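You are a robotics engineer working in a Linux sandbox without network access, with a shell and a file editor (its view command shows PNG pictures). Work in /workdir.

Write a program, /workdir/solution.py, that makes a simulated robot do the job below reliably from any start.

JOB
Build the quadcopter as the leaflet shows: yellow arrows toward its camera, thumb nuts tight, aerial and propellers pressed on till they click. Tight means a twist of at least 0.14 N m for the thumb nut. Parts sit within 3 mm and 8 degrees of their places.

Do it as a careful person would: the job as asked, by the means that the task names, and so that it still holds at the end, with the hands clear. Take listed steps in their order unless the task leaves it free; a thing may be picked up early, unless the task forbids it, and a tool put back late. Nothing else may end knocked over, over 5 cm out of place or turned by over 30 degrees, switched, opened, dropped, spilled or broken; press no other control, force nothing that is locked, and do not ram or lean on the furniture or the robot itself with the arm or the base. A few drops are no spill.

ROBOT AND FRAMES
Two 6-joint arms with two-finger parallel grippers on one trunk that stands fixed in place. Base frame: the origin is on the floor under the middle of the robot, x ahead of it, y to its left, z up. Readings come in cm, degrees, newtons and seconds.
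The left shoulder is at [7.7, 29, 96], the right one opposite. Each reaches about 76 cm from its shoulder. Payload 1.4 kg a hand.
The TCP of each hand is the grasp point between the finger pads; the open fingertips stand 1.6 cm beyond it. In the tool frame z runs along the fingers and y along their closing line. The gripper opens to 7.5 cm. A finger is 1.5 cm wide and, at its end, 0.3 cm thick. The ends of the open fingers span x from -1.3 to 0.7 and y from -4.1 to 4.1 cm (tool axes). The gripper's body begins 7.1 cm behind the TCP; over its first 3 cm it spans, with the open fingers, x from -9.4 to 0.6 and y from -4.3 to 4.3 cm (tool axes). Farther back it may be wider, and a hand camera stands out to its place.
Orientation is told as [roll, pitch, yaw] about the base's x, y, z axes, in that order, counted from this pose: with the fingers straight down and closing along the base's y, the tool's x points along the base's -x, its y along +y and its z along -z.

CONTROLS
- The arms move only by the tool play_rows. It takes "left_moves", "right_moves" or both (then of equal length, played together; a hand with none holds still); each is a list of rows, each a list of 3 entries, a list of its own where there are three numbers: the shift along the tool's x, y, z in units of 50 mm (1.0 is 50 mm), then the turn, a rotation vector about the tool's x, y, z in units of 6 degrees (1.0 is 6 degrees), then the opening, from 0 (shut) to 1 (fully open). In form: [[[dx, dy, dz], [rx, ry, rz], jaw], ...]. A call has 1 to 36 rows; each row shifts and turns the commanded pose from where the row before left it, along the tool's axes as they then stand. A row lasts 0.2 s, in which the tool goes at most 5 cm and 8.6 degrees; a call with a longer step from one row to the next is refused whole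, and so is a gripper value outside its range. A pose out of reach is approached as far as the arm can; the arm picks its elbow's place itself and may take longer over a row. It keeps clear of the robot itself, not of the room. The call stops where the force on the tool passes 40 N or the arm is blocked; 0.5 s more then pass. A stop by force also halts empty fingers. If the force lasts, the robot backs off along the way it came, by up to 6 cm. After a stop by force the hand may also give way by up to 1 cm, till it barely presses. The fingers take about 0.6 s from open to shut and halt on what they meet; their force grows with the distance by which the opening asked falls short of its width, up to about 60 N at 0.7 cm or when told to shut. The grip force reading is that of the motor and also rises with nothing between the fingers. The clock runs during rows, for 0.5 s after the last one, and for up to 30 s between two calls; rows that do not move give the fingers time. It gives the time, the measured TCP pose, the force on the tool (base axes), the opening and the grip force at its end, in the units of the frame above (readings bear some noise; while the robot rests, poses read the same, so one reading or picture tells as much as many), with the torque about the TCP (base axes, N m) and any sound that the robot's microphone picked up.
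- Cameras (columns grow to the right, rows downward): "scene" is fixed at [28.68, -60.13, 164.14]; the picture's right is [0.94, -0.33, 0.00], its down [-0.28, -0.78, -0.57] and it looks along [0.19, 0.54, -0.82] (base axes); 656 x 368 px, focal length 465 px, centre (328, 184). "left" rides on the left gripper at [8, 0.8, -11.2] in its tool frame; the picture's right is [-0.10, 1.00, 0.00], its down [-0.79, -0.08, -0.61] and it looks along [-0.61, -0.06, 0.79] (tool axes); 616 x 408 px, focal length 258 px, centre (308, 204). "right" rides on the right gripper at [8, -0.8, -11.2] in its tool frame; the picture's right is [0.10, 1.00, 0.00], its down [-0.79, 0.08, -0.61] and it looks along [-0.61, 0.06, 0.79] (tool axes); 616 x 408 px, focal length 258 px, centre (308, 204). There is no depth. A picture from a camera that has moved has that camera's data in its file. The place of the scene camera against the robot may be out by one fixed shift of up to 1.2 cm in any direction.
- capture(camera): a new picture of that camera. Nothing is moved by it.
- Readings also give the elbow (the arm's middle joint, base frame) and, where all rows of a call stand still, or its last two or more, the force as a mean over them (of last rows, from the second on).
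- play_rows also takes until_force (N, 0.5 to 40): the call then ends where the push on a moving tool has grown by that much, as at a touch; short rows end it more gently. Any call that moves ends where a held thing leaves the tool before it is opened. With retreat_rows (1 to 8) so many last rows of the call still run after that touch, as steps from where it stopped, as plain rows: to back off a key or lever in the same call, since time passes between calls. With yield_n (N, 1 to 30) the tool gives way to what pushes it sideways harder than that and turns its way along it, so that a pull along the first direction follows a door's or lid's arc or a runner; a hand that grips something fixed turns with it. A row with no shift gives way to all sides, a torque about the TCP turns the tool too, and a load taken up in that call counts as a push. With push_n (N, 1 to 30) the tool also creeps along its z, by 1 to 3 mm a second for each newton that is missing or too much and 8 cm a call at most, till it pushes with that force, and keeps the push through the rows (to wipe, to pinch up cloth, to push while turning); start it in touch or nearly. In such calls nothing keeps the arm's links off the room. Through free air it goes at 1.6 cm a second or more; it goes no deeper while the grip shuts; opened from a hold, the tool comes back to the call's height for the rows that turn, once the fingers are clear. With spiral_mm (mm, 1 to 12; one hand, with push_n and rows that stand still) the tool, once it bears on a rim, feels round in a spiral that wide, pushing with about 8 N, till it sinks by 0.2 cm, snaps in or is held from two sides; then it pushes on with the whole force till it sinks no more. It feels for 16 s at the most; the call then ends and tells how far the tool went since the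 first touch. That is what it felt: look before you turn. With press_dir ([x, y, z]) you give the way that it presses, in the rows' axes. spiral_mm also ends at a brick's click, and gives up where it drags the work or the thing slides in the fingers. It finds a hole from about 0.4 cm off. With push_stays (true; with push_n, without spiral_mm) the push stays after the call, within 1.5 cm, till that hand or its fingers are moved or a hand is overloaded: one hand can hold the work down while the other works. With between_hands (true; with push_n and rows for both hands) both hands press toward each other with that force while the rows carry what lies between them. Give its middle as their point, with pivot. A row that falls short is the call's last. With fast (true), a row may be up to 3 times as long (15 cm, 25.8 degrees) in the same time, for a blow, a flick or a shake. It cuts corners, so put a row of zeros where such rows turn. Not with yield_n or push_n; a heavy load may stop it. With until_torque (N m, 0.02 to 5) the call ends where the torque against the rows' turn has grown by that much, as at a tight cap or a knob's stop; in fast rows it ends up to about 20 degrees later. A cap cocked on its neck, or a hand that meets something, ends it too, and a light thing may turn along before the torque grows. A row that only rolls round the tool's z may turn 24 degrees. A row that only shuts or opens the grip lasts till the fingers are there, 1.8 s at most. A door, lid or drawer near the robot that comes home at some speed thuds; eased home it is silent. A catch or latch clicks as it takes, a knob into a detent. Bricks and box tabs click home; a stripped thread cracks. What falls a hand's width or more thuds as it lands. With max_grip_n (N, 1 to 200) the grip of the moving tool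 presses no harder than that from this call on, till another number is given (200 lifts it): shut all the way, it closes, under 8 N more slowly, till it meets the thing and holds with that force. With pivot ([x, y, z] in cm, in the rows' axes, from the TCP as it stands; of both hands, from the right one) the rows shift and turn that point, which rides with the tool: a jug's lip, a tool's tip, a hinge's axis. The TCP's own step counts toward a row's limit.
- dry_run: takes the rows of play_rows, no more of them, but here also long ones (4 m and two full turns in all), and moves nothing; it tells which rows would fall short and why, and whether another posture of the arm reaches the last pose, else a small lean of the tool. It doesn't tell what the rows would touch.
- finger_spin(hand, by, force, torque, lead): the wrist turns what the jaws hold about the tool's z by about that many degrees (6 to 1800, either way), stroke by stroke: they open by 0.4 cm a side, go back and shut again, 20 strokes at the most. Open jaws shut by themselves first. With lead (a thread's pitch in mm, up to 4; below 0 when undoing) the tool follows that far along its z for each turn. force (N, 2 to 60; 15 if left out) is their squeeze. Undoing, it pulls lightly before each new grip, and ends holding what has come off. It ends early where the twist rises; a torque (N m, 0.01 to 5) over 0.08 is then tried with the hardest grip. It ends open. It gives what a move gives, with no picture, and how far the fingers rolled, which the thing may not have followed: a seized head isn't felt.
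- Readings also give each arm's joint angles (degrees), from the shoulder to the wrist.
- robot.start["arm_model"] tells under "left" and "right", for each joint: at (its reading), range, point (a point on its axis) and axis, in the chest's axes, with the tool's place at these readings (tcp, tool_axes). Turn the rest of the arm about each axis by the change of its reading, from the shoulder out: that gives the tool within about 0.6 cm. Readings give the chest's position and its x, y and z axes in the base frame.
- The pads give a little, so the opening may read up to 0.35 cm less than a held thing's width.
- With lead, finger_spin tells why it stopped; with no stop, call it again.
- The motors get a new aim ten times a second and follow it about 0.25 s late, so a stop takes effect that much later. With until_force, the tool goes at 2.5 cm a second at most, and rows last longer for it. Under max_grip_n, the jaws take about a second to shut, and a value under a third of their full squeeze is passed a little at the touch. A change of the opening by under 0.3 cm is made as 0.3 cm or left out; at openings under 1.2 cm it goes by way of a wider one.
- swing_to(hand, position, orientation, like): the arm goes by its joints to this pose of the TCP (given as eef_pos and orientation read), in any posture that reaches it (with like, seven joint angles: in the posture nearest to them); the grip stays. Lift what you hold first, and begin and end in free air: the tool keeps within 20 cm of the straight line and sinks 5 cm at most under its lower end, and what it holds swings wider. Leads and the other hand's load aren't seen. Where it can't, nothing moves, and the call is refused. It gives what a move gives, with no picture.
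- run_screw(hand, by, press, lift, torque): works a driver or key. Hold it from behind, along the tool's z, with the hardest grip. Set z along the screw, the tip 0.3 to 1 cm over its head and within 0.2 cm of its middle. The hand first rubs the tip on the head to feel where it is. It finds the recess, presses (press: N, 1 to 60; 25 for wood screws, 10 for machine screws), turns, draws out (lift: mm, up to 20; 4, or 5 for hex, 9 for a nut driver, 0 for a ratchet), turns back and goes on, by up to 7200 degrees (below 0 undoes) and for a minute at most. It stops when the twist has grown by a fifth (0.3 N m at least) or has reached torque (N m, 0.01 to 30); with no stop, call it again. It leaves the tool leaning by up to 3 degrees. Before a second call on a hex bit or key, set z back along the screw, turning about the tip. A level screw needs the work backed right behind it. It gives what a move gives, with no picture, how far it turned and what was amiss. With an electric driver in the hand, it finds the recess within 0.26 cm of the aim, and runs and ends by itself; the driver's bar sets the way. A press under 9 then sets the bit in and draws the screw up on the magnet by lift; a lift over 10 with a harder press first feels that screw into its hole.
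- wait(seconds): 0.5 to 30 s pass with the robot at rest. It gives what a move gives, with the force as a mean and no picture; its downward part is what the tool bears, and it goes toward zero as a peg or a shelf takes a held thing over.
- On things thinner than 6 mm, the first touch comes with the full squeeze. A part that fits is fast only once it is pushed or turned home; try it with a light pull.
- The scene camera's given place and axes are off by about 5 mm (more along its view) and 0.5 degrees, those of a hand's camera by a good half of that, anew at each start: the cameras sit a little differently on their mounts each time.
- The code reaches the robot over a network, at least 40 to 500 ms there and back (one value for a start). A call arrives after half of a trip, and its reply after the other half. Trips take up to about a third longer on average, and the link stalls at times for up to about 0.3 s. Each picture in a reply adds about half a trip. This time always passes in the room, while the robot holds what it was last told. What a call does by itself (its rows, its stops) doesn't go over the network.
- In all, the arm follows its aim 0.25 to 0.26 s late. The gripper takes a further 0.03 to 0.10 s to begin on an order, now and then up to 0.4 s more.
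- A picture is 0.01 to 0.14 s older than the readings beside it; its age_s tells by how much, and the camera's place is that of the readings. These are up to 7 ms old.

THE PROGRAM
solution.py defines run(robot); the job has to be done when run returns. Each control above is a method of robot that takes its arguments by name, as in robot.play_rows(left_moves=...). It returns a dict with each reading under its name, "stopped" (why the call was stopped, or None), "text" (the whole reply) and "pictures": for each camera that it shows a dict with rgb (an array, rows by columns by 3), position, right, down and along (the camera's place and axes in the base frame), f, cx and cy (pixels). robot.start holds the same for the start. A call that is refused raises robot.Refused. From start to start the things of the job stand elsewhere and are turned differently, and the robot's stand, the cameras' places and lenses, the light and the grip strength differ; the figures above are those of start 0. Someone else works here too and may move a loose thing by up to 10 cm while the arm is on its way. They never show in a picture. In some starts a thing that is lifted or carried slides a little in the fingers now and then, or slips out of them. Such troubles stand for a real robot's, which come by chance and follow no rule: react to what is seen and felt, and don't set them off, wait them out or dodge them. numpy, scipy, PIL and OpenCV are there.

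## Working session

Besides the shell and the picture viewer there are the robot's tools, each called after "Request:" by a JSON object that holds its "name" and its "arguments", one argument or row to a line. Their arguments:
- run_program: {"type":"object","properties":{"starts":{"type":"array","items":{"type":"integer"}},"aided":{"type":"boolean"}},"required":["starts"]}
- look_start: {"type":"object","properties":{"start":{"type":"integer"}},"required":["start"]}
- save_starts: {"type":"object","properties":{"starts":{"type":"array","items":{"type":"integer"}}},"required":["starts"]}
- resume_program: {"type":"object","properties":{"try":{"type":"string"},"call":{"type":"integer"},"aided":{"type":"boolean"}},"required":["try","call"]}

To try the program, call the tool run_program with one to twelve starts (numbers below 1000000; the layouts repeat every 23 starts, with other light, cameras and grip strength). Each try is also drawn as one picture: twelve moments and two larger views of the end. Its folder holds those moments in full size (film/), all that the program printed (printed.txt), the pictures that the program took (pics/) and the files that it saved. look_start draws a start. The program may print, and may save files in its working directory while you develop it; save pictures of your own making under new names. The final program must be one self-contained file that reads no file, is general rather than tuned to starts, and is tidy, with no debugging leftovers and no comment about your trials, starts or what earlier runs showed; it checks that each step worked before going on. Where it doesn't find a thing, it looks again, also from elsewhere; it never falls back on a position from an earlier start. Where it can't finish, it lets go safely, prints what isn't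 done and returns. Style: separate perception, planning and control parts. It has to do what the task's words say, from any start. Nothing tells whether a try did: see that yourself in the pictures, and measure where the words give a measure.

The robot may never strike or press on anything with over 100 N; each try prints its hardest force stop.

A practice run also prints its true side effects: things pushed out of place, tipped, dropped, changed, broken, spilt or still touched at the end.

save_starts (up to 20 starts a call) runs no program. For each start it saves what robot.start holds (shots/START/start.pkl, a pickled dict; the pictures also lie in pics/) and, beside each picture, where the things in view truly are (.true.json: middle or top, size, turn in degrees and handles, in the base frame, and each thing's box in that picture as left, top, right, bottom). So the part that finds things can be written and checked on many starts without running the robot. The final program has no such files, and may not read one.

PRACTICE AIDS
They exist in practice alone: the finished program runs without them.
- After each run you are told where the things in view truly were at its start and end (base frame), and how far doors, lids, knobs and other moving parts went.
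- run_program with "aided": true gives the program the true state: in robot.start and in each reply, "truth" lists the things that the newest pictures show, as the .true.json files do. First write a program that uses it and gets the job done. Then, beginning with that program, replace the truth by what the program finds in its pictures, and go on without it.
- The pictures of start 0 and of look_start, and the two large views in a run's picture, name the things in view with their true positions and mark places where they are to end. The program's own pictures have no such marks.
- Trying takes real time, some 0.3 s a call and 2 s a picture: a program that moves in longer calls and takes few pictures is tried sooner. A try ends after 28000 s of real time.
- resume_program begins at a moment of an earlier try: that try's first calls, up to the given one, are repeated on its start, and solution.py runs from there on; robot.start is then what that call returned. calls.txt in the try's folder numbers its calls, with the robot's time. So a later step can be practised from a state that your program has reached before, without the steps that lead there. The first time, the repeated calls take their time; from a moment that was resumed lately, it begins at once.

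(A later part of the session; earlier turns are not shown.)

```bash
cd /workdir; wc -l src/*.py; cat src/80_job.py
```

```text
   224 src/10_geometry.py
   272 src/20_parts.py
   179 src/30_kinematics.py
   195 src/40_views.py
   206 src/45_fit.py
   294 src/50_find.py
   129 src/55_scene.py
   659 src/60_plan.py
   214 src/70_control.py
   513 src/80_job.py
  2885 total


# ========================================================================= control: handling parts

class Handler:
    """Moves the hands about, looks with them, and takes parts up and puts them down."""
    HOVER = 3.0

    def __init__(self, robot):
        self.rig = Rig(robot)
        self.scene = self.planner = None

    def relief(self):
        return self.planner.fixed_relief(self.scene.loose) if self.planner else Relief([])

    def travel(self, hand, goal, opening, other_goal=None):
        """Takes a hand to a pose through free air, and the other one to its goal or out of the way; tells if it is there."""
        other = self.rig.other(hand)
        for _ in range(2):
            routes = self._routes(hand, goal, other_goal)
            if routes is None:
                return False
            moves = {hand: (routes[0], opening)} | ({other: (routes[1], FULL_OPENING)} if np.ptp(routes[1], axis=0).any() else {})
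            if self.rig.follow(moves):
                break
        return norm(hand.tool[:3, 3] - goal[:3, 3]) < 2.5

    def _routes(self, hand, goal, other_goal):
        """Routes of equal length for both hands, by way of poses at the sides if they would come too near."""
        other, relief = self.rig.other(hand), self.relief()

        def route(own, start, end):
            load = apply(own.held.pose, own.held.shape.cloud) if own.held else np.zeros((0, 3))
            return start[None] if start is end else route_between(own.chain, start, end, relief, load)

        if other_goal is None:
            roomy = arm_gaps(hand.chain, route(hand, hand.tool, goal), other.chain, other.tool[None]).min() > 3 * ARMS_APART
            other_goal = other.tool if roomy else home_pose(other.chain)
        for by_way_of in ([], [(hand.tool, aside_pose(other.chain))], [(aside_pose(hand.chain), aside_pose(other.chain))]):
            stops = [(hand.tool, other.tool), *by_way_of, (goal, other_goal)]
            legs = [staggered([hand.chain, other.chain], [route(hand, a[0], b[0]), route(other, a[1], b[1])])
                    for a, b in zip(stops, stops[1:])]
            if all(legs):
                return [np.concatenate(own) for own in zip(*legs)]
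        return None

    def go_home(self):
        left, right = self.rig.hands
        self.travel(left, home_pose(left.chain), FULL_OPENING, home_pose(right.chain))

    def look(self, *hands):
        views = self.rig.look(*hands)
        if self.scene:
            self.scene.balance(views)
        return views

    def look_from(self, stations):
        """Pictures from both hands at each of these pairs of poses."""
        views, (left, right) = [], self.rig.hands
        for left_goal, right_goal in stations:
            self.travel(left, left_goal, FULL_OPENING, right_goal)
            views += self.look(left, right)
        return views

    def survey(self, scatter):
        return self.look_from(survey_stations(self.relief(), scatter))

    def look_round(self, place, count):
        return self.look_from(round_of(self.scene.chains, place, count, self.relief()))

    def search(self, place=None):
        """Looks for missing parts: round the place where one was lost, then over the whole mat, then on the drone."""
        scene = self.scene
        if place is not None:
            place = np.r_[place[:2], MAT_TOP + 1]
            scene.search_near(self.look_round(place, 3), place)
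        if place is None or any(map(scene.missing, LOOSE_KINDS)):
            scene.search(self.survey(1))
        if any(map(scene.missing, LOOSE_KINDS)):
            scene.search_near(self.look_round(scene.built[0].middle, 4), scene.built[0].middle)

    def lose(self, part):
        self.scene.loose.remove(part)
        self.search(part.middle)

    def take(self, hand, move):
        """Grips the move's part and lifts it; tells whether the hand then holds it."""
        part, rig, scene = move.taking.part, self.rig, self.scene
        grasp = inverse(part.pose) @ move.taking.pose @ move.grip
        if not self._come_over(hand, part, grasp, move.taking.opening, move.grip):
            return False
        beside = moved(part.pose @ grasp, lead_in(part, grasp))
        rig.settle(hand, approach(beside, 1.4), 0.25 * (move.taking.opening - move.width), 0.5, 2)
        rig.glide(hand, moved(beside, 0.1 * Z), 0.5)
        rig.settle(hand, part.pose @ grasp, 0.12, 0.13, 3)
        miss = offset(hand.tool, part.pose @ grasp) * [1, 0, 1, 0, 1, 0]
        if norm(miss[:3]) < min(0.3 + 0.1 * part.failures, 0.6):
            rig.shut(hand, gently=part.kind in PROPELLERS and not move.leaving.slot)
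        if hand.opening or abs(hand.stance.width - move.width + 0.1) > 0.35:
            part.failures += 1
            self.planner.blame(part.kind, move.grip)
            rig.open(hand, move.taking.opening)
            rig.glide(hand, moved(hand.tool, self.HOVER * Z))
            if part.failures % 2:
                self.look_again(hand, part)
            else:
                self.lose(part)
            return False
        scene.loose.remove(part)
        hand.held = Body(part.shape, nudge(miss) @ inverse(move.grip), hand.side, part.kind)
        hand.grip, hand.held_width = inverse(hand.held.pose), hand.stance.width
        scene.carried.append(hand.held)
        rig.glide(hand, moved(hand.tool, self.HOVER * Z), 1.2)
        self.check_hold(hand)
        return True

    def _come_over(self, hand, part, grasp, opening, grip):
        """Brings the open hand over a part; tells whether its camera finds the part as it was planned for."""
        expected, scene = part.pose, self.scene
        if not self.travel(hand, approach(part.pose @ grasp, self.HOVER), opening):
            part.failures += 1
            return False
        first = self.look(hand)
        score = scene.refit(part, first, 0.35)
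        if score < scene.DOUBTFUL:
            self.planner.blame(part.kind, grip)
            self.lose(part)
            return False
        if not part.kind.alike(part.pose, expected, 0.7, 8):
            part.failures += 1
            if part.failures > 2:
                self.lose(part)
            return False
        self.rig.glide(hand, approach(part.pose @ grasp, 1.6))
        second = self.look(hand)
        scene.best_fit(part, [part.pose], first + second, (0.15, 0.15, 0.1), (3, 3, 6 / part.shape.radius))
        if agreement(part, second, scene.bodies) < score / 4:
            part.failures += 1
            self.rig.glide(hand, moved(hand.tool, self.HOVER * Z))
            self.look_again(hand, part)
            return False
        return True

    def look_again(self, hand, part):
        """Fits a lying part anew with the camera of the hand that is over it, and searches if that doesn't show it."""
        if self.scene.refit(part, self.look(hand), 0.4) < self.scene.DOUBTFUL:
            self.lose(part)

    def check_hold(self, hand):
        """Measures with the hand's own camera how its part lies in the fingers."""
        views, scene = self.look(hand), self.scene
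        Fit(views, scene.bodies, Unknowns({hand.held: hand.hold_belief()}, [], [])).run(10, 6, 3)
        if agreement(hand.held, views, scene.bodies) < scene.CONVINCING and scene.find_in_hand(hand.held, views):
            hand.grip = inverse(hand.held.pose)

    def adapted(self, hand, leaving, grip):
        """The way of leaving the held part that was planned for this grip, or another one if it has slid far."""
        slide = offset(np.eye(4), hand.held.pose @ grip)
        if norm(slide[:3]) < 0.35 and norm(slide[3:]) < rad(7):
            return leaving
        return self.planner.adapted(hand.chain, hand.held, hand.held_width, leaving)

    def release(self, hand):
        """Forgets the hold on a part; returns the part as it was last held."""
        part = Body(hand.held.shape, hand.part_pose, kind=hand.held.kind)
        self.scene.carried.remove(hand.held)
        hand.held = None
        return part

    def let_go(self, hand, play):
        """Opens the fingers and lifts the hand off the part, which it returns."""
        part = self.release(hand)
        self.rig.trace(hand, [hand.tool])
        self.rig.open(hand, hand.held_width + 0.1 + 2 * play)
        self.rig.glide(hand, moved(hand.tool, self.HOVER * Z))
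        return part

    def put_down(self, hand, leaving):
        """Puts the held part down at a spot, if the hand gets there."""
        grip = inverse(hand.held.pose)
        if not self.travel(hand, moved(leaving.pose @ grip, self.HOVER * Z), 0):
            return
        self.check_hold(hand)
        planned, leaving = leaving, self.adapted(hand, leaving, grip) or leaving
        tool = leaving.pose @ inverse(hand.held.pose)
        if leaving is not planned and not self.travel(hand, moved(tool, self.HOVER * Z), 0):
            return
        self.rig.glide(hand, moved(tool, 0.5 * Z))
        self.rig.settle(hand, moved(tool, 0.05 * Z), 0.25, 0.12, 2)
        part = self.let_go(hand, Grips.PLAY)
        part.pose = leaving.rest
        self.scene.loose.append(part)
        self.look_again(hand, part)

    def set_aside(self, hand):
        """Puts the held part on the mat: at a free spot, or else straight down where the hand is."""
        for _ in range(3):
            leaving = hand.held and self.planner.any_spot(hand.chain, hand.held.kind, inverse(hand.held.pose), hand.held_width, hand.part_pose)
            if leaving:
                self.put_down(hand, leaving)
        if hand.held:
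            height = max(apply(hand.part_pose, hand.held.shape.corners)[:, 2].min() - MAT_TOP, 0.5)
            self.rig.trace(hand, moved(hand.tool, -np.arange(0, height, 0.4)[:, None] * Z), until_force=10)
            self.search(self.let_go(hand, Grips.PLAY).middle)


# =========================================================================== control: fitting parts

class Fitter(Handler):
    """Puts held parts into their slots, and makes them fast."""
    NUT_WIDTH, NUT_TWIST, NUT_FOLLOWS = 2 * NUT.shape.high[0], 0.24, 0.9
    NUT_OPENING = NUT_WIDTH + 2 * Grips.LEAST_PLAY

    def fit(self, hand, leaving, grip):
        """Fits the held part in its slot, where it was to be left with this grip; tells whether that went at the first go."""
        slot, tries = leaving.slot, 0
        for _ in range(4):
            leaving, grip = self.adapted(hand, leaving, grip), inverse(hand.held.pose)
            if not (leaving and leaving.slot) or tries == 2:
                break
            seat = Seat(slot, inverse(slot.goal) @ leaving.pose)
            if not self.bring(hand, seat) or self.adapted(hand, leaving, grip) is not leaving:
                continue
            tries += 1
            if self.engage(hand, seat) and self.lower(hand, seat) and (not slot.kind.push or self.click_home(hand, seat)):
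                self.leave(hand, seat)
                return tries == 1
            self.rig.trace(hand, [hand.tool])
            self.rig.glide(hand, seat.raised(slot.entry + 1.5) @ inverse(hand.held.pose), free=False)
        return False

    def align(self, hand, seat, reach=6):
        """Measures with both cameras how the held part lies in the hand and stands to the part that is to bear it."""
        views, scene, host = self.look(*self.rig.hands), self.scene, seat.slot.host.part
        hosts = {} if host.kind is BASE else {host: host.belief(0.03, 0.5)}
        score = scene.measure({hand.held: hand.hold_belief()} | hosts, views, reach, 5, 3)[0]
        if score < scene.CONVINCING and scene.find_in_hand(hand.held, views):
            hand.grip = inverse(hand.held.pose)
            score = scene.measure({hand.held: hand.hold_belief()} | hosts, views, 5, 3)[0]
        return score > scene.FAINT

    def bring(self, hand, seat):
        """Takes the held part to just over its slot, with the other hand looking on; tells whether the cameras show it there."""
        entry, other = seat.slot.entry, self.rig.other(hand)
        tools = moved(seat.pose @ inverse(hand.held.pose), np.array([entry + 0.3, entry + 2.2, 0, entry + 5])[:, None] * Z)
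        for margin in (3, 7, 0.5, np.inf):
            watch = watch_pose(other.chain, other.tool, apply(seat.pose, entry * Z), hand.chain, tools, hand.stance.width,
                               self.relief(), self.scene.built, margin)
            if (watch is not None or margin == np.inf) and self.travel(hand, tools[1], 0, watch):
                self.rig.glide(hand, moved(tools[1], -Z))
                return self.align(hand, seat, 10)
        return False

    def engage(self, hand, seat):
        """Sets the held part on its post or into its socket; tells whether it has gone in."""
        rig, entry = self.rig, seat.slot.entry
        for attempt in range(3):
            rig.glide(hand, seat.raised(entry + 0.4) @ inverse(hand.held.pose))
            self.align(hand, seat)
            if hand.chain.room(seat.raised(np.array([0, entry])) @ inverse(hand.held.pose)).min() < 0:
                return False
            for aside in [0] + [0.15 * np.exp(1j * (attempt + 2.1 * k)) for k in range(3 * bool(attempt))]:
                mouth = moved(seat.raised(entry), [aside.real, aside.imag, 0])
                rig.settle(hand, moved(mouth, 0.25 * Z) @ inverse(hand.held.pose), 0.07, 0.15, 2)
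                rig.press(hand, moved(mouth, np.array([0.1, 0, 0, 0, 0])[:, None] * Z), [0, 0, 1, 2, 3])
                sunk = seat.height_of(hand.part_pose) < entry - min(0.35, entry / 3)
                if seat.aside_of(hand.part_pose) < 0.5 and (self.screw_on(hand, seat) if seat.slot.kind is NUT else sunk):
                    return True
                rig.press(hand, moved(mouth, np.array([0, 0.2, 0.3])[:, None] * Z), 0)
        return False

    def holds_fast(self, hand):
        """Whether the held part stays where it is under a light pull."""
        before = hand.part_pose
        self.rig.press(hand, moved(before, np.array([0, 0.4, 0.8, 1.2, 1.2])[:, None] * Z), 0)
        fast = hand.part_pose[2, 3] - before[2, 3] < 0.7
        self.rig.press(hand, [before] * 2, 0)
        return fast

    def screw_on(self, hand, seat):
        """Gives the held nut its first turn on the post; tells whether the thread has taken it."""
        poses = seat.raised(seat.height_of(hand.part_pose)) @ turn(Z, -FIRST_TWIST * np.array([0.25, 0.5, 0.75, 1, 1, 1]))
        self.rig.press(hand, hand.within_reach(poses @ inverse(hand.held.pose)) @ hand.held.pose, [3, 3, 3, 3, 1, 0])
        return self.holds_fast(hand)

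    def lower(self, hand, seat):
        """Slides the held part down to its seat or catch, and wriggles it where it hangs; tells whether it has come there."""
        kind = seat.slot.kind
        if kind is NUT:
            return True
        low_enough = 0.38 if kind.push else seat.slot.entry - 1.2 if kind is SPACER else 0.2
        for force in (2, 3, 4, 5):
            height = seat.height_of(hand.part_pose)
            heights = np.r_[np.arange(height, 0.8, -0.5), np.arange(min(height, 0.8), 0, -0.25), 0, 0]
            self.rig.press(hand, seat.raised(heights), np.r_[np.full(len(heights) - 1, force - 2), force])
            self.align(hand, seat, 8)
            height = seat.height_of(hand.part_pose)
            if seat.aside_of(hand.part_pose) > 0.5:
                return False
            if height < low_enough:
                return True
            phases = np.linspace(0, 4 * np.pi, 21)
            wriggle = turn(Z, rad(5) * np.sin(phases / 2)) @ turn(X, rad(2) * np.sin(phases)) @ turn(Y, rad(2) * np.sin(1.5 * phases))
            self.rig.press(hand, seat.raised(height) @ wriggle, np.minimum(np.arange(len(phases)) - 2, force))
        return False

    def click_home(self, hand, seat):
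        """Presses the held part on, harder each time, till it clicks; tells whether it has, or at least holds a pull."""
        slot, at = seat.slot, seat.raised(seat.height_of(hand.part_pose))
        for force in slot.kind.push * np.array([1, 1.2, 1.4, 1.6]):
            self.rig.heard = ""
            self.rig.press(hand, [at] * 12, force * np.array([0.3, 0.55, 0.75, 0.9, 1, 1, 1, 0.75, 0.5, 0.25, 0, 0]), slot.kind in PROPELLERS)
            slot.fast = "snap" in self.rig.heard or "click" in self.rig.heard
            if slot.fast:
                return True
        return self.holds_fast(hand)

    def leave(self, hand, seat):
        """Lets the part go. Unless it is fast, it counts as fitted only if the cameras then show it in its place."""
        slot, scene = seat.slot, self.scene
        slot.part = part = self.let_go(hand, Grips.LEAST_PLAY)
        scene.built.append(part)
        if slot.fast:
            part.pose = seat.pose
            return
        views = self.look(*self.rig.hands)
        if scene.measure({part: part.belief(0.2, 3)}, views, 10, 5, 3)[0] < scene.CONVINCING or not slot.holds(part.pose):
            scene.best_fit(part, [part.pose, *seat.raised(np.linspace(0, slot.entry, 6))], views, 0.2, 4)
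        self.confirm([slot], views)

    def confirm(self, slots, views):
        """Takes the parts of these slots for loose ones again if the views don't show them in their places."""
        for slot in slots:
            part = slot.part
            shown = agreement(part, views, self.scene.bodies) > self.scene.FAINT
            if not (shown and slot.holds(part.pose)):
                slot.part = None
                self.scene.built.remove(part)
                self.scene.loose.append(part)
                if not shown:
                    self.lose(part)

    def tighten(self, slot):
        """Runs a nut down its post and draws it up; it is fast once it resists the twist and is seen on its seat."""
        side, tools = self.planner.stroke(slot)
        hand, rig = self.rig.hand(side), self.rig
        slot.tightenings += 1
        if not self.travel(hand, moved(tools[-1], self.HOVER * Z), self.NUT_OPENING):
            return
        rig.glide(hand, moved(tools[-1], 1.9 * Z))
        height = max(self.gauge(hand, slot), THREAD_RUN * (slot.tightenings == 1))
        rig.settle(hand, moved(tools[-1], (height + 1.2) * Z), 0.12, 0.3, 2)
        rig.settle(hand, moved(tools[-1], height * Z), 0.15, 0.2, 3)
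        resists = self.run_down(hand, tools, slot.part, height) and self.draw_up(hand, tools)
        rig.trace(hand, [hand.tool], self.NUT_OPENING)
        rig.glide(hand, moved(hand.tool, self.HOVER * Z))
        slot.fast = self.gauge(hand, slot) < 0.25 and resists

    def gauge(self, hand, slot):
        """Measures with a hand's camera where that hand is, and how high a nut stands over its seat."""
        nut = slot.part
        nut.pose = moved(slot.goal, (nut.middle[2] - slot.goal[2, 3] - NUT_TALL / 2) * Z)
        self.scene.measure({nut: nut.belief((0.02, 0.02, 0.15), 0.5)}, self.look(hand), 8, 4, 3)
        return np.clip(nut.pose[2, 3] - slot.goal[2, 3], 0, slot.entry)

    def grips_nut(self, hand):
        return abs(hand.stance.width - self.NUT_WIDTH + 0.1) < 0.3

    def run_down(self, hand, tools, nut, height):
        """Turns a nut that stands so high down to its seat, with a light grip; tells whether the fingers have kept finding it."""
        advance = self.NUT_FOLLOWS * self.rig.STROKES * (len(tools) - 1) * STROKE_STEP * THREAD_PITCH / (2 * np.pi)
        for left in np.arange(height, -0.04, -advance):
            if self.rig.ratchet(hand, moved(tools, max(left, 0) * Z), self.NUT_OPENING, self.NUT_WIDTH - 0.45) or not self.grips_nut(hand):
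                return False
            nut.pose = moved(nut.pose, -np.clip(left, 0, advance) * Z)
            if hand.twist > 0.8 * self.NUT_TWIST:
                break
        return True

    def draw_up(self, hand, tools):
        """Gives a nut strokes with the hardest grip; tells whether two of them running have met the full twist."""
        firm = 0
        for _ in range(12):
            self.rig.regrip(hand, tools, self.NUT_OPENING)
            if not self.grips_nut(hand):
                break
            stopped = self.rig.trace(hand, hand.within_reach(tools[1:]), until_torque=self.NUT_TWIST)
            firm = firm + 1 if stopped and "torque" in stopped else 0
            if firm == 2 or stopped and not firm:
                break
        return firm == 2


# ================================================================================= control: the job

class Builder(Fitter):
    """Goes through the leaflet step by step, and looks each step over before the next."""
    MOST_ROUNDS, MOST_DEAD_ENDS, MOST_TIGHTENINGS = 110, 5, 4

    def __init__(self, robot):
        super().__init__(robot)
        self.steps, self.checked, self.dead_ends, self.shaken = [], 0, 0, False

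    def begin(self):
        """Surveys the table; tells whether the base plate is found."""
        for scatter in (0, 1, 1):
            self.scene = Scene(self.survey(scatter), {hand.side: hand.chain for hand in self.rig.hands})
            if self.scene.built:
                self.planner, self.steps = Planner(self.scene), leaflet_steps(self.scene.built[0])
                if any(map(self.scene.missing, LOOSE_KINDS)):
                    self.search()
                return True
        return False

    def build(self):
        """Works till all steps are checked or nothing more can be done, and ends with the hands empty and clear."""
        for _ in range(self.MOST_ROUNDS):
            if self.checked == len(self.steps) or self.dead_ends == self.MOST_DEAD_ENDS:
                break
            self.guarded(self.advance)
        self.guarded(self.empty_hands)
        self.go_home()

    def guarded(self, action):
        """Runs an action, and looks for the part if one slips out of the fingers on the way."""
        try:
            action()
        except Dropped as dropped:
            hand = dropped.args[0]
            self.planner.blame(hand.held.kind, hand.grip)
            place = self.let_go(hand, Grips.PLAY).middle
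            self.search(place)
            self.doubt(place)
        except (self.rig.robot.Refused, ValueError) as error:
            print("A move was given up:", error)
            self.dead_ends += 1
            for hand in self.rig.hands:
                self.rig.regain(hand)

    def doubt(self, place):
        """If something has gone amiss near the drone, has it found anew, and its last step looked over unless a nut holds it."""
        self.shaken |= norm((place - self.scene.built[0].middle)[:2]) < 16
        if self.shaken and not any(slot.fast for step in self.steps for slot in step):
            self.checked = min(self.checked, max(sum(all(slot.done for slot in step) for step in self.steps) - 1, 0))

    def empty_hands(self):
        for hand in self.rig.hands:
            if hand.held:
                self.set_aside(hand)

    def advance(self):
        """Does the next thing that the first unchecked step needs."""
        step = self.steps[self.checked]
        self.empty_hands()
        if self.shaken:
            self.scene.relocate(self.look_round(self.scene.built[0].middle, 2))
            self.shaken = False
        self.adopt(step)
        slack = [slot for slot in step if slot.kind is NUT and slot.part and not slot.fast and slot.tightenings < self.MOST_TIGHTENINGS]
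        if slack:
            self.tighten(slack[0])
            self.inspect(slack[:1])
        elif all(slot.part for slot in step):
            self.checked += self.inspect(step)
        elif move := self.planner.next_move(self.open_steps()):
            self.carry_out(move)
        else:
            self.dead_ends += 1
            self.search()

    def open_steps(self):
        return [slots for slots in ([slot for slot in step if not slot.part] for step in self.steps) if slots]

    def adopt(self, step):
        """Counts those parts as fitted that were taken for loose ones, but sit in their slots."""
        for slot, part in itertools.product(step, list(self.scene.loose)):
            if not slot.part and part.kind is slot.kind and (slot.fast or not slot.kind.push) and slot.holds(part.pose):
                slot.part = part
                self.scene.loose.remove(part)
                self.scene.built.append(part)

    def inspect(self, step):
        """Looks from all round at the parts of a step that aren't fast; tells whether they sit in their slots."""
        slots = [slot for slot in step if not slot.fast]
        if slots:
            views = self.look_round(np.mean([slot.part.middle for slot in slots], 0), 2)
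            self.scene.relocate(views)
            self.scene.measure({slot.part: slot.part.belief(0.1, 2) for slot in slots}, views, 8, 4, 3)
            self.confirm(slots, views)
        return all(slot.part for slot in step)

    def carry_out(self, move):
        hand, slot = self.rig.hand(move.side), move.leaving.slot
        if not self.take(hand, move):
            return
        if not slot:
            self.put_down(hand, self.adapted(hand, move.leaving, move.grip) or move.leaving)
            return
        slot.tried.append(move.leaving.pose @ move.grip)
        if not (self.fit(hand, move.leaving, move.grip) and slot.part):
            self.doubt(slot.goal[:3, 3])

    def undone(self):
        return [slot.name + (" isn't known to be fast" if slot.part else " isn't fitted") for step in self.steps for slot in step if not slot.done]


def run(robot):
    builder = Builder(robot)
    if builder.begin():
        builder.build()
        print("Not done: " + "; ".join(builder.undone()) + "." if builder.undone() else "The quadcopter is built.")
    else:
        print("Not done: the base plate wasn't found, so nothing was built.")
```

```bash
cd /workdir; cat src/55_scene.py src/50_find.py
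```

```text
class Scene:
    """What the pictures have shown: the mat and its holders, the drone so far, and the loose and carried parts."""
    FAINT, DOUBTFUL, CONVINCING = 0.06, 0.09, 0.22

    def __init__(self, views, chains):
        self.chains = list(chains.values())
        calibrate_on_features(views, chains)
        self.mat, self.holders, self.built, self.loose, self.carried = find_mat(views), [], [], [], []
        self.bare = grid(np.arange(-16, 17.0), np.arange(-41, 42.0), [0]).reshape(-1, 3)
        self.mat_colours = {}
        self.balance(views)
        Fit(views, self.bodies, Unknowns({self.mat: self.mat.belief(1.5, 2)}, [], [])).run(30, 24, 14, 8)
        self.calibrate(views, 8, 4)
        self.holders = [Body(shape, self.mat.pose @ at) for shape, at in HOLDERS]
        evidence = self.evidence(views)
        self.built = find(BASE, 1, evidence, views, self.bodies, lifts=[0])
        evidence.explain(*self.built)
        self.find_missing(evidence, views)
        self.calibrate(views, 4, 3)
        for base in self.built:
            base.pose = shift(*base.pose[:3, 3]) @ turn(Z, heading(base.pose[:3, 0]))

    @property
    def bodies(self):
        return [self.mat, *self.holders, *self.built, *self.loose, *self.carried]

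    def missing(self, kind):
        return kind.count - sum(body.kind is kind for body in self.bodies)

    def balance(self, views):
        """Sets the white balance of views; one that shows too little of the mat gets that of its camera's last."""
        for view in views:
            if take_mat_colour(view, apply(self.mat.pose, self.bare)):
                self.mat_colours[view.side] = view.mat_colour
            view.mat_colour = self.mat_colours.get(view.side, view.mat_colour)

    def calibrate(self, views, *reaches):
        """Fits the arms' calibration and all bodies at once, with the mat level at its height."""
        level = shift(*self.mat.pose[:2, 3], MAT_TOP) @ turn(Z, heading(self.mat.pose[:3, 0]))
        beliefs = {body: body.belief(0.5, 10) for body in self.bodies}
        beliefs[self.mat] = level, np.diag(np.array([3, 3, 0.005, 1e-4, 1e-4, 0.1]) ** -2)
        Fit(views, self.bodies, Unknowns(beliefs, [view.stance for view in views], self.chains)).run(*reaches)

    def evidence(self, views):
        """What the views show on and round the mat, besides the bodies that are known."""
        corners = apply(self.mat.pose, self.mat.shape.corners)
        evidence = Evidence(views, (*corners.min(0)[:2] - [4, 8], MAT_TOP - 0.2), (*corners.max(0)[:2] + 8, MAT_TOP + 4.6))
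        evidence.explain(*self.bodies[1:])
        return evidence

    def find_missing(self, evidence, views, *ways_of_lying):
        """Adds the missing parts that the views show: first those that stand out, then fainter ones."""
        for evidence.least in (0.2, 0.1):
            for kind in filter(self.missing, LOOSE_KINDS):
                for part in find(kind, self.missing(kind), evidence, views, self.bodies, *ways_of_lying):
                    self.loose.append(part)
                    evidence.explain(part)

    def review(self, views):
        """Fits the loose parts that these views show well, and forgets those that they don't bear out."""
        for part in list(self.loose):
            best = views_of(part, views, self.bodies, 4, 1 / 60)
            if len(best) > 1 and self.refit(part, best, 0.3) < self.DOUBTFUL:
                self.loose.remove(part)

    def search(self, views):
        """Looks for the missing parts as they may lie on and round the mat."""
        self.review(views)
        self.find_missing(self.evidence(views), views)

    def search_near(self, views, place):
        """Looks for the missing parts round a place, where they may also lie aslant or on the drone."""
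        self.review(views)
        top = max(apply(body.pose, body.shape.high)[2] for body in self.built) if norm(place - self.built[0].middle) < 25 else MAT_TOP + 1.6
        evidence = Evidence(views, (*place[:2] - 18, MAT_TOP - 0.2), (*place[:2] + 18, top + 4))
        evidence.explain(*self.bodies[1:])
        tilts = [np.eye(4), *(turn(axis, rad(22)) for axis in (X, -X, Y, -Y))]
        self.find_missing(evidence, views, np.arange(-0.5, min(top - MAT_TOP, 7.2), 0.45), tilts)

    def best_fit(self, part, poses, views, shift_spread, turn_spread):
        """Fits a part from each of these poses and keeps the fit that agrees best; tells how well that is."""
        fits = []
        for part.pose in poses:
            Fit(views, self.bodies, Unknowns({part: part.belief(shift_spread, turn_spread)}, [], [])).run(round(6 + 25 * np.max(shift_spread)), 7, 4)
            fits.append((agreement(part, views, self.bodies), part.pose))
        score, part.pose = max(fits, key=lambda fit: fit[0])
        return score

    def refit(self, part, views, spread):
        """Fits a lying part, which is taken to have rolled or gone far only if that agrees clearly better; tells how well it agrees."""
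        before, spin = part.pose, 40 * spread / part.shape.radius
        score = self.best_fit(part, [before], views, (0.55 * spread, 0.55 * spread, 0.15), (3, 3, spin))
        others = part.kind.rolled(before) if score < self.CONVINCING or part.kind in PROPELLERS else []
        if score < self.CONVINCING:
            others += [moved(before, 1.5 * spread * np.array([a, b, 0])) for a, b in [(0, 0), *CORNERS]]
        if others:
            near, rival = part.pose, self.best_fit(part, others, views, (spread, spread, 0.1), (3, 3, spin))
            if rival > 1.25 * score + 0.03:
                return rival
            part.pose = near
        return score

    def relocate(self, views):
        """Follows the mat with all that lies on it, and the drone, if the views show that they have been pushed."""
        for bodies, marks in (([self.mat, *self.holders, *self.loose], 1 + len(self.holders)), (self.built, 5)):
            whole, marked = Group(bodies), Group(bodies[:marks])
            before = whole.pose
            Fit(views, self.bodies, Unknowns({marked: marked.belief((1.5, 1.5, 0.2), (2, 2, 5))}, [], [])).run(22, 14, 8, 4)
            found, marked.pose = marked.pose, before
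            if norm((found - before)[:3, 3]) > 0.5 or norm(rotvec(inverse(before) @ found)) > rad(3):
                whole.pose = found

    def measure(self, beliefs, views, *reaches):
        """Fits parts together with the stances of the arms, by the drone as it stands; tells how well each agrees."""
        stances = [stance for view in views for stance in view.stances.values()]
        Fit(views, self.bodies, Unknowns(beliefs, stances, []), self.built).run(*reaches)
        return [agreement(part, views, self.bodies) for part in beliefs]

    def find_in_hand(self, part, views):
        """Tries whether a carried part has slid or swung far between the pads; tells if the views clearly show that."""
        before, to_beat, pads = part.pose, max(agreement(part, views, self.bodies), 0.12) + 0.07, np.array([0, 0, 0.9])
        slides = [shift(x, 0, z) for x, z in ((0, 0), (0.6, 0), (-0.6, 0), (0, 0.6))]
        swings = turn(Y, rad([10, -10, 20, -20, 35, -35, 55, -55, 80, -80]), pads)
        spins = [] if part.kind.is_round else turn(part.pose[:3, 2], rad([12, -12, 30, -30]), pads)
        if self.best_fit(part, np.array([*slides, *swings, *spins]) @ before, views, (0.3, 0.06, 0.3), (3, 8, 3)) < to_beat:
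            part.pose = before
        return part.pose is not before


# ======================================================================== perception: finding parts

def silhouette(view, bodies, margin=2):
    """A mask of the pixels that these bodies cover, and a margin round them."""
    mask = np.zeros(view.rgb.shape[:2], np.uint8)
    for body in bodies:
        for solid in body.shape.solids:
            pixels, depths = view.project(apply(body.seen_at(view), solid.corners))
            if depths.max() > 1:
                cv2.fillConvexPoly(mask, cv2.convexHull(np.round(pixels).astype(np.int32)), 1)
    return cv2.dilate(mask, np.ones((2 * margin + 1,) * 2, np.uint8)) > 0


def clear_of_hands(view):
    return ~silhouette(view, [body for stance in view.stances.values() for body in hand_bodies(stance)])


def take_mat_colour(view, bare):
    """Sets a view's white balance from points of bare mat; tells if it shows enough of them."""
    pixels, depths = view.project(bare)
    columns, rows = pixels[view.covers(pixels) & (depths > 1) & (norm(bare - view.eye, axis=1) < 50)].astype(int).T
    colours = view.rgb[rows, columns][clear_of_hands(view)[rows, columns]]
    if len(colours) >= 40:
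        view.mat_colour = np.median(colours, axis=0).astype(np.float32)
    return len(colours) >= 40


def grid(xs, ys, zs):
    return np.stack(np.meshgrid(xs, ys, zs, indexing="ij"), -1)


def beyond_mat(mat, points):
    """How far points lie beyond the mat's edge; what lies beyond its near edge counts three times."""
    x, y, _ = apply(inverse(mat.pose), points).T
    return np.maximum(np.maximum(x - mat.shape.high[0], 3 * (mat.shape.low[0] - x)), np.abs(y) - mat.shape.high[1])


class Evidence:
    """For cells of space: in what share of the views each material shows where the cell is.

    The layer of the mixed material holds how much the views count. Wide white fields are left out.
    A place is suggested for a part where the least share of the views shows its materials.
    """
    CELL = 0.4

    def __init__(self, views, low, high):
        self.low, self.least = np.array(low, float), 0.2
        self.cells = grid(*(np.arange(a, b + 0.01, self.CELL) for a, b in zip(low, high))).astype(np.float32)
        points = self.cells.reshape(-1, 3)
        self.sums, self.sources = np.zeros((len(points), len(MATERIALS)), np.float32), []
        for view in views:
            layers = cv2.GaussianBlur(shares(view.rgb / view.mat_colour, slice(None)), (5, 5), 0.9)
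            layers[..., MIXED] = 1
            layers = (layers * 255 * clear_of_hands(view)[..., None]).astype(np.uint8).reshape(-1, len(MATERIALS))
            pixels, depths = view.project(points)
            rows = np.flatnonzero(view.covers(pixels, 0) & (depths > 3)).astype(np.int32)
            pixels = np.round(pixels[rows]).astype(np.int32) @ np.array([1, view.size[0]], np.int32)
            self.sums[rows] += layers[pixels] * self._weights(view, rows)
            self.sources.append((view, layers, rows, pixels))
        self._share_out()

    def _weights(self, view, rows):
        distances = norm(self.cells.reshape(-1, 3)[rows] - view.eye.astype(np.float32), axis=1, keepdims=True)
        return (25 / np.maximum(distances, 15)) ** 2 / 255

    def _share_out(self):
        self.shares = (self.sums / (self.sums[:, MIXED:] + 0.15)).T.reshape(-1, *self.cells.shape[:3]).copy()
        self.shares[WHITE] = ndimage.white_tophat(self.shares[WHITE], (13, 13, 1))

    def at(self, points, materials):
        places = (points - self.low) / self.CELL
        layers = np.broadcast_to(materials, places.shape[:-1])
        return ndimage.map_coordinates(self.shares, [layers, *np.moveaxis(places, -1, 0)], order=1, mode="nearest")

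    def explain(self, *bodies):
        """Takes out of the evidence the pixels that known bodies cover."""
        for view, layers, rows, pixels in self.sources:
            covered = silhouette(view, bodies, 1).ravel()
            hit = np.flatnonzero(covered[pixels])
            self.sums[rows[hit]] -= layers[pixels[hit]] * self._weights(view, rows[hit])
            layers[covered] = 0
        self._share_out()

    def suggest(self, kind, count, mat, lifts, tilts):
        """The likeliest poses of a kind of part that lies at one of these heights and tilts, best first."""
        template = template_of(kind)
        rests = [laid(kind.shape, tilt @ rest) for rest in kind.rests for tilt in tilts]
        proposals = sorted((item for rest in rests for item in self._proposals(template, rest, mat, lifts)), key=lambda item: -item[0])
        poses = np.array([at for _, at in proposals[:6000]])
        if not len(poses):
            return []
        scores = np.concatenate([self.rate(template, some) for some in np.array_split(poses, 1 + len(poses) // 1000)])
        poses = first = self._distinct(kind, poses, scores, count, 0.7, 20)
        random, middle = np.random.default_rng(0), shift(*kind.shape.middle)
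        for size in np.geomspace(0.4, 0.08, 12):
            steps = random.normal(size=(24, 6)) * size * np.r_[[1] * 3, [1 / max(kind.shape.radius, 4)] * 3]
            steps[0] = 0
            trials = poses[:, None] @ middle @ pose(Rotation.from_rotvec(steps[:, 3:]).as_matrix(), steps[:, :3]) @ inverse(middle)
            scores = self.rate(template, trials.reshape(-1, 4, 4)).reshape(len(poses), -1)
            scores -= 2 / kind.shape.radius * angle_between(trials[..., 2, :3], first[:, None, 2, :3]) ** 2
            poses = trials[np.arange(len(poses)), scores.argmax(1)]
        return self._distinct(kind, poses, scores.max(1), count, 0.4, 10)

    @staticmethod
    def _distinct(kind, poses, scores, count, distance, degrees):
        """The best poses, of which none are alike and only a few stand for the same place."""
        kept = []
        for at in poses[np.argsort(-scores)]:
            crowd = [other for other in kept if abs(at[2, 2] - other[2, 2]) < 0.5 and kind.alike(at, other, 0.7 * kind.shape.radius, 181)]
            if len(crowd) < 1 + kind.shape.radius and not any(kind.alike(at, other, distance, degrees) for other in crowd):
                kept.append(at)
            if len(kept) == count:
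                break
        return np.array(kept)

    def _proposals(self, template, rest, mat, lifts):
        """For each bearing of a part that lies so, the places where the cells have its materials."""
        kind, size = template.kind, np.array(self.shares.shape[1:])
        points, materials, weights, anchor, mark = template.upper_side(rest)
        seeds = self.cells[:, :, 0][self.shares[mark].max(-1) > 1.25 * self.least] * [1, 1, 0]
        seeds = seeds[beyond_mat(mat, seeds) < (1 if mark == WHITE else 5)]
        upright = kind.is_round and abs(rest[2, 2]) > 0.99
        bearings = np.linspace(0, 2 * np.pi, 1 if upright else round(12 + 4 * kind.shape.radius), endpoint=False)
        strides = np.array([size[1] * size[2], size[2], 1])
        for lift in lifts if len(seeds) else []:
            places = seeds[self.at(seeds + (anchor[2] + lift) * Z, mark) > self.least]
            starts = np.round((places - self.low * [1, 1, 0]) / self.CELL).astype(int) @ strides
            for at in shift(z=lift) @ turn(Z, bearings) @ shift(*-anchor[:2]) if len(places) else []:
                steps = np.round((apply(at, points) - self.low * Z) / self.CELL).astype(int)
                steps[:, 2] = np.clip(steps[:, 2], 0, size[2] - 1)
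                scores = self.shares.take(starts[:, None] + (steps @ strides + materials * size.prod()), mode="clip") @ weights
                for _ in range(12 if upright else 6):
                    if scores.max() > self.least:
                        yield scores.max(), moved(at @ rest, places[scores.argmax()])
                        scores[norm(places - places[scores.argmax()], axis=1) < 2] = 0

    def rate(self, template, poses):
        """How much more of each of a part's materials the views show on it than round it, at these poses."""
        middles, points = apply(poses, template.kind.shape.middle), apply(poses, template.points).astype(np.float32)
        shown, counted = np.zeros((2, len(poses), 2, len(template.weights)), np.float32)
        for view, layers, *_ in self.sources:
            (pixels, depths), distances = view.project(middles), norm(middles - view.eye, axis=1)
            rows = np.flatnonzero(view.covers(pixels, -10) & (depths > 3) & (distances < 48))
            towards = ((view.eye - middles[rows])[:, None] @ poses[rows, :3, :3])[:, 0]
            roles = template.roles[np.argmax(towards @ template.DIRECTIONS.T, 1)]
            pixels = view.project(points[rows])[0] + 0.5
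            weights = roles * (view.covers(pixels, 0) * (25 / distances[rows, None]) ** 2 / 255)[:, None].astype(np.float32)
            cells = (pixels.astype(np.int32) @ np.array([1, view.size[0]], np.int32)) * len(MATERIALS)
            shown[rows] += (weights * layers.take(cells + template.materials, mode="clip")[:, None]) @ template.groups
            counted[rows] += (weights * layers.take(cells + MIXED, mode="clip")[:, None]) @ template.groups
        on, off = np.moveaxis(shown / (counted + 4), 1, 0)
        sunk = np.maximum(TABLE_TOP - apply(poses, template.kind.shape.corners[::3])[..., 2].min(1), 0)
        return (on - off) @ template.weights - 0.2 * sunk


class Template:
    """Points on and round the faces of each of a part's materials.

    The roles tell, for each direction of view, which of them show that material and which don't.
    """
    DIRECTIONS = unit(np.random.default_rng(0).normal(size=(240, 3)))

    def __init__(self, kind):
        shape, random = kind.shape, np.random.default_rng(0)
        self.kind, self.skin = kind, shape.materials[shape.skin_faces]
        self.skin[np.bincount(self.skin)[self.skin] < 10] = MIXED
        own, areas = np.unique(self.skin[self.skin != MIXED], return_counts=True)
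        self.weights = areas ** 0.3 / np.sum(areas ** 0.3)
        self.materials = np.repeat(own, (40 + 160 * self.weights).astype(int))
        self.points = np.array([random.choice(shape.skin_points[self.skin == material]) for material in self.materials])
        self.points[::2] += 0.7 * unit(random.normal(size=self.points[::2].shape))
        self.groups = (self.materials[:, None] == own).astype(np.float32)
        faces = np.array([shape.cast(self.points + 30 * way, np.tile(-way, (len(self.points), 1)))[1] for way in self.DIRECTIONS])
        met = np.where(faces < 0, MAT, shape.materials[faces])
        self.roles = np.stack([met == self.materials, (met != self.materials) & (met != MIXED)], 1)

    def upper_side(self, rest):
        """Points in the faces that show as the part lies so, with their materials and weights, and the
        middle and the material of the most telling ones."""
        shape = self.kind.shape
        normals = shape.normals[shape.skin_faces]
        rows = np.flatnonzero((normals @ rest[2, :3] > -0.3) & (self.skin != MIXED))
        groups = {material: rows[self.skin[rows] == material] for material in np.unique(self.skin[rows])}
        rows = np.concatenate([group[::1 + len(group) // 40] for group in groups.values()])
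        points, materials = apply(rest, shape.skin_points[rows] - 0.1 * normals[rows]), self.skin[rows]
        weights = np.bincount(materials)[materials] ** -1.0
        mark = YELLOW if YELLOW in groups else self.kind.colour
        telling = points[materials == mark]
        return points, materials, weights / weights.sum(), telling[norm(telling - telling.mean(0), axis=1).argmin()], mark


template_of = functools.cache(Template)


def shown_skin(stage, body, count=150):
    """Pixels and materials of points on a body's faces that a view shows, and their share of those facing it."""
    view, shape, at = stage.view, body.shape, body.seen_at(stage.view)
    towards = unit(apply(inverse(at), view.eye) - shape.skin_points)
    rows = np.flatnonzero(np.sum(towards * shape.normals[shape.skin_faces], 1) > 0.2)
    rows = rows[::1 + len(rows) // count]
    points = apply(at, shape.skin_points[rows])
    pixels, depths = view.project(points)
    shown = view.covers(pixels) & (depths > 3)
    if shown.any():
        shown[shown] = stage.cast(pixels[shown])[0] > norm(points[shown] - view.eye, axis=1) - 0.2
    return pixels[shown], shape.materials[shape.skin_faces[rows[shown]]], shown.mean()


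def views_of(body, views, bodies, count, least=0.0):
    """The views that show the body best; the merit of one is the share that it shows, over the distance."""
    merits = []
    for view in views:
        middle = apply(body.seen_at(view), body.shape.middle)
        pixel, depth = view.project(middle)
        near = depth > 3 and view.covers(pixel, -view.focal * body.shape.radius / depth)
        merits.append(shown_skin(Stage(view, bodies), body, 30)[2] / norm(middle - view.eye) if near else 0)
    return [views[k] for k in np.argsort(merits)[::-1][:count] if merits[k] > max(0.25 * max(merits), least)]


def agreement(body, views, bodies):
    """How well the colours and the edges in the views bear the body out, from 0 to 1."""
    colours, materials, edges = [], [], []
    for view in views:
        stage = Stage(view, bodies)
        pixels, own, _ = shown_skin(stage, body)
        outline = Outline(stage, body, 2)
        if len(pixels) and len(outline.rows):
            colours.append(shares(view.colours(pixels[None])[0], own))
            materials.append(own)
            edges.append(outline.misses(0.8)[2][outline.clear])
    if not colours:
        return 0.0
    colours, materials, edges = map(np.concatenate, (colours, materials, edges))
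    known = materials != MIXED
    if not known.any() or not len(edges):
        return 0.0
    return float(np.average(colours[known], weights=np.bincount(materials)[materials[known]] ** -0.4) * edges.mean())


def clash(a, b):
    """Whether two bodies claim the same space. A part may rest on a holder, or be put over its pin."""
    if norm(a.middle - b.middle) > a.shape.radius + b.shape.radius:
        return False
    depths = [one.shape.depth(apply(inverse(one.pose) @ other.pose, other.shape.cloud)) for one, other in ((b, a), (a, b))]
    return max(np.mean(d > -0.1) for d in (depths if b.kind else depths[:1])) > 0.2


def supported(body, bodies):
    """Whether a body touches the table or another body, and hasn't sunk into the table."""
    points = apply(body.pose, body.shape.cloud)
    gaps = [points[:, 2].min() - MAT_TOP, *(-other.shape.depth(apply(inverse(other.pose), points)).max() for other in bodies[1:]
                                            if norm(other.middle - body.middle) < other.shape.radius + body.shape.radius)]
    return min(gaps) < 0.8 and gaps[0] > TABLE_TOP - MAT_TOP - 0.7


def find(kind, wanted, evidence, views, bodies, lifts=(-0.5, 0, 0.4, 0.8), tilts=(np.eye(4),)):
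    """Up to so many parts of a kind that the views show besides the known bodies."""
    def fitted(body, best):
        Fit(best, bodies + [body], Unknowns({body: body.belief(0.5, 10)}, [], [])).run(round(5 + kind.shape.radius), 8, 5, 3)
        return [(agreement(body, best, bodies + [body]), body)] if supported(body, bodies) else []

    tried, found = [], []
    for at in evidence.suggest(kind, 16 + 4 * wanted, bodies[0], lifts, tilts):
        body = Body(kind.shape, at, kind=kind)
        sure = [other for score, other in found if score > 0.28]
        if len(sure) == wanted:
            break
        if any(clash(body, other) for other in sure):
            continue
        best = views_of(body, views, bodies + [body], 6)
        tried += fitted(body, best)
        if kind in PROPELLERS and tried and tried[-1][1] is body and tried[-1][0] > 0.12:
            tried += [item for other in kind.rolled(body.pose) for item in fitted(Body(kind.shape, other, kind=kind), best)]
        found = []
        for score, body in sorted(tried, key=lambda item: -item[0]):
            if score > 0.15 and not any(clash(body, other) for other in bodies[1:] + [other for _, other in found]):
                found.append((score, body))
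    return [body for _, body in found[:wanted]]


def find_mat(views):
    """The mat, as the oblong of its size that holds the most of the colour at the middle of the table."""
    middle = grid(np.arange(42, 70.0), np.arange(-30, 31.0), [MAT_TOP]).reshape(-1, 3)
    evidence = Evidence([view for view in views if take_mat_colour(view, middle)], (26, -66, MAT_TOP), (88, 66, MAT_TOP))
    field, found = evidence.shares[MAT, :, :, 0] + 2 * evidence.shares[WOOD, :, :, 0], []
    for bearing in rad(np.arange(-20, 21, 1.0)):
        corners = apply(turn(Z, bearing), MAT_SHAPE.corners)[:, 1::-1] / Evidence.CELL + 120
        oblong = cv2.fillConvexPoly(np.zeros((241, 241), np.float32), cv2.convexHull(np.round(corners).astype(np.int32)), 1)
        held = cv2.filter2D(field - 0.3, -1, oblong / oblong.sum(), borderType=cv2.BORDER_CONSTANT)
        found.append((held.max(), bearing, evidence.cells.reshape(-1, 3)[held.argmax()]))
    _, bearing, centre = max(found, key=lambda item: item[0])
    return Body(MAT_SHAPE, moved(turn(Z, bearing), centre))
```

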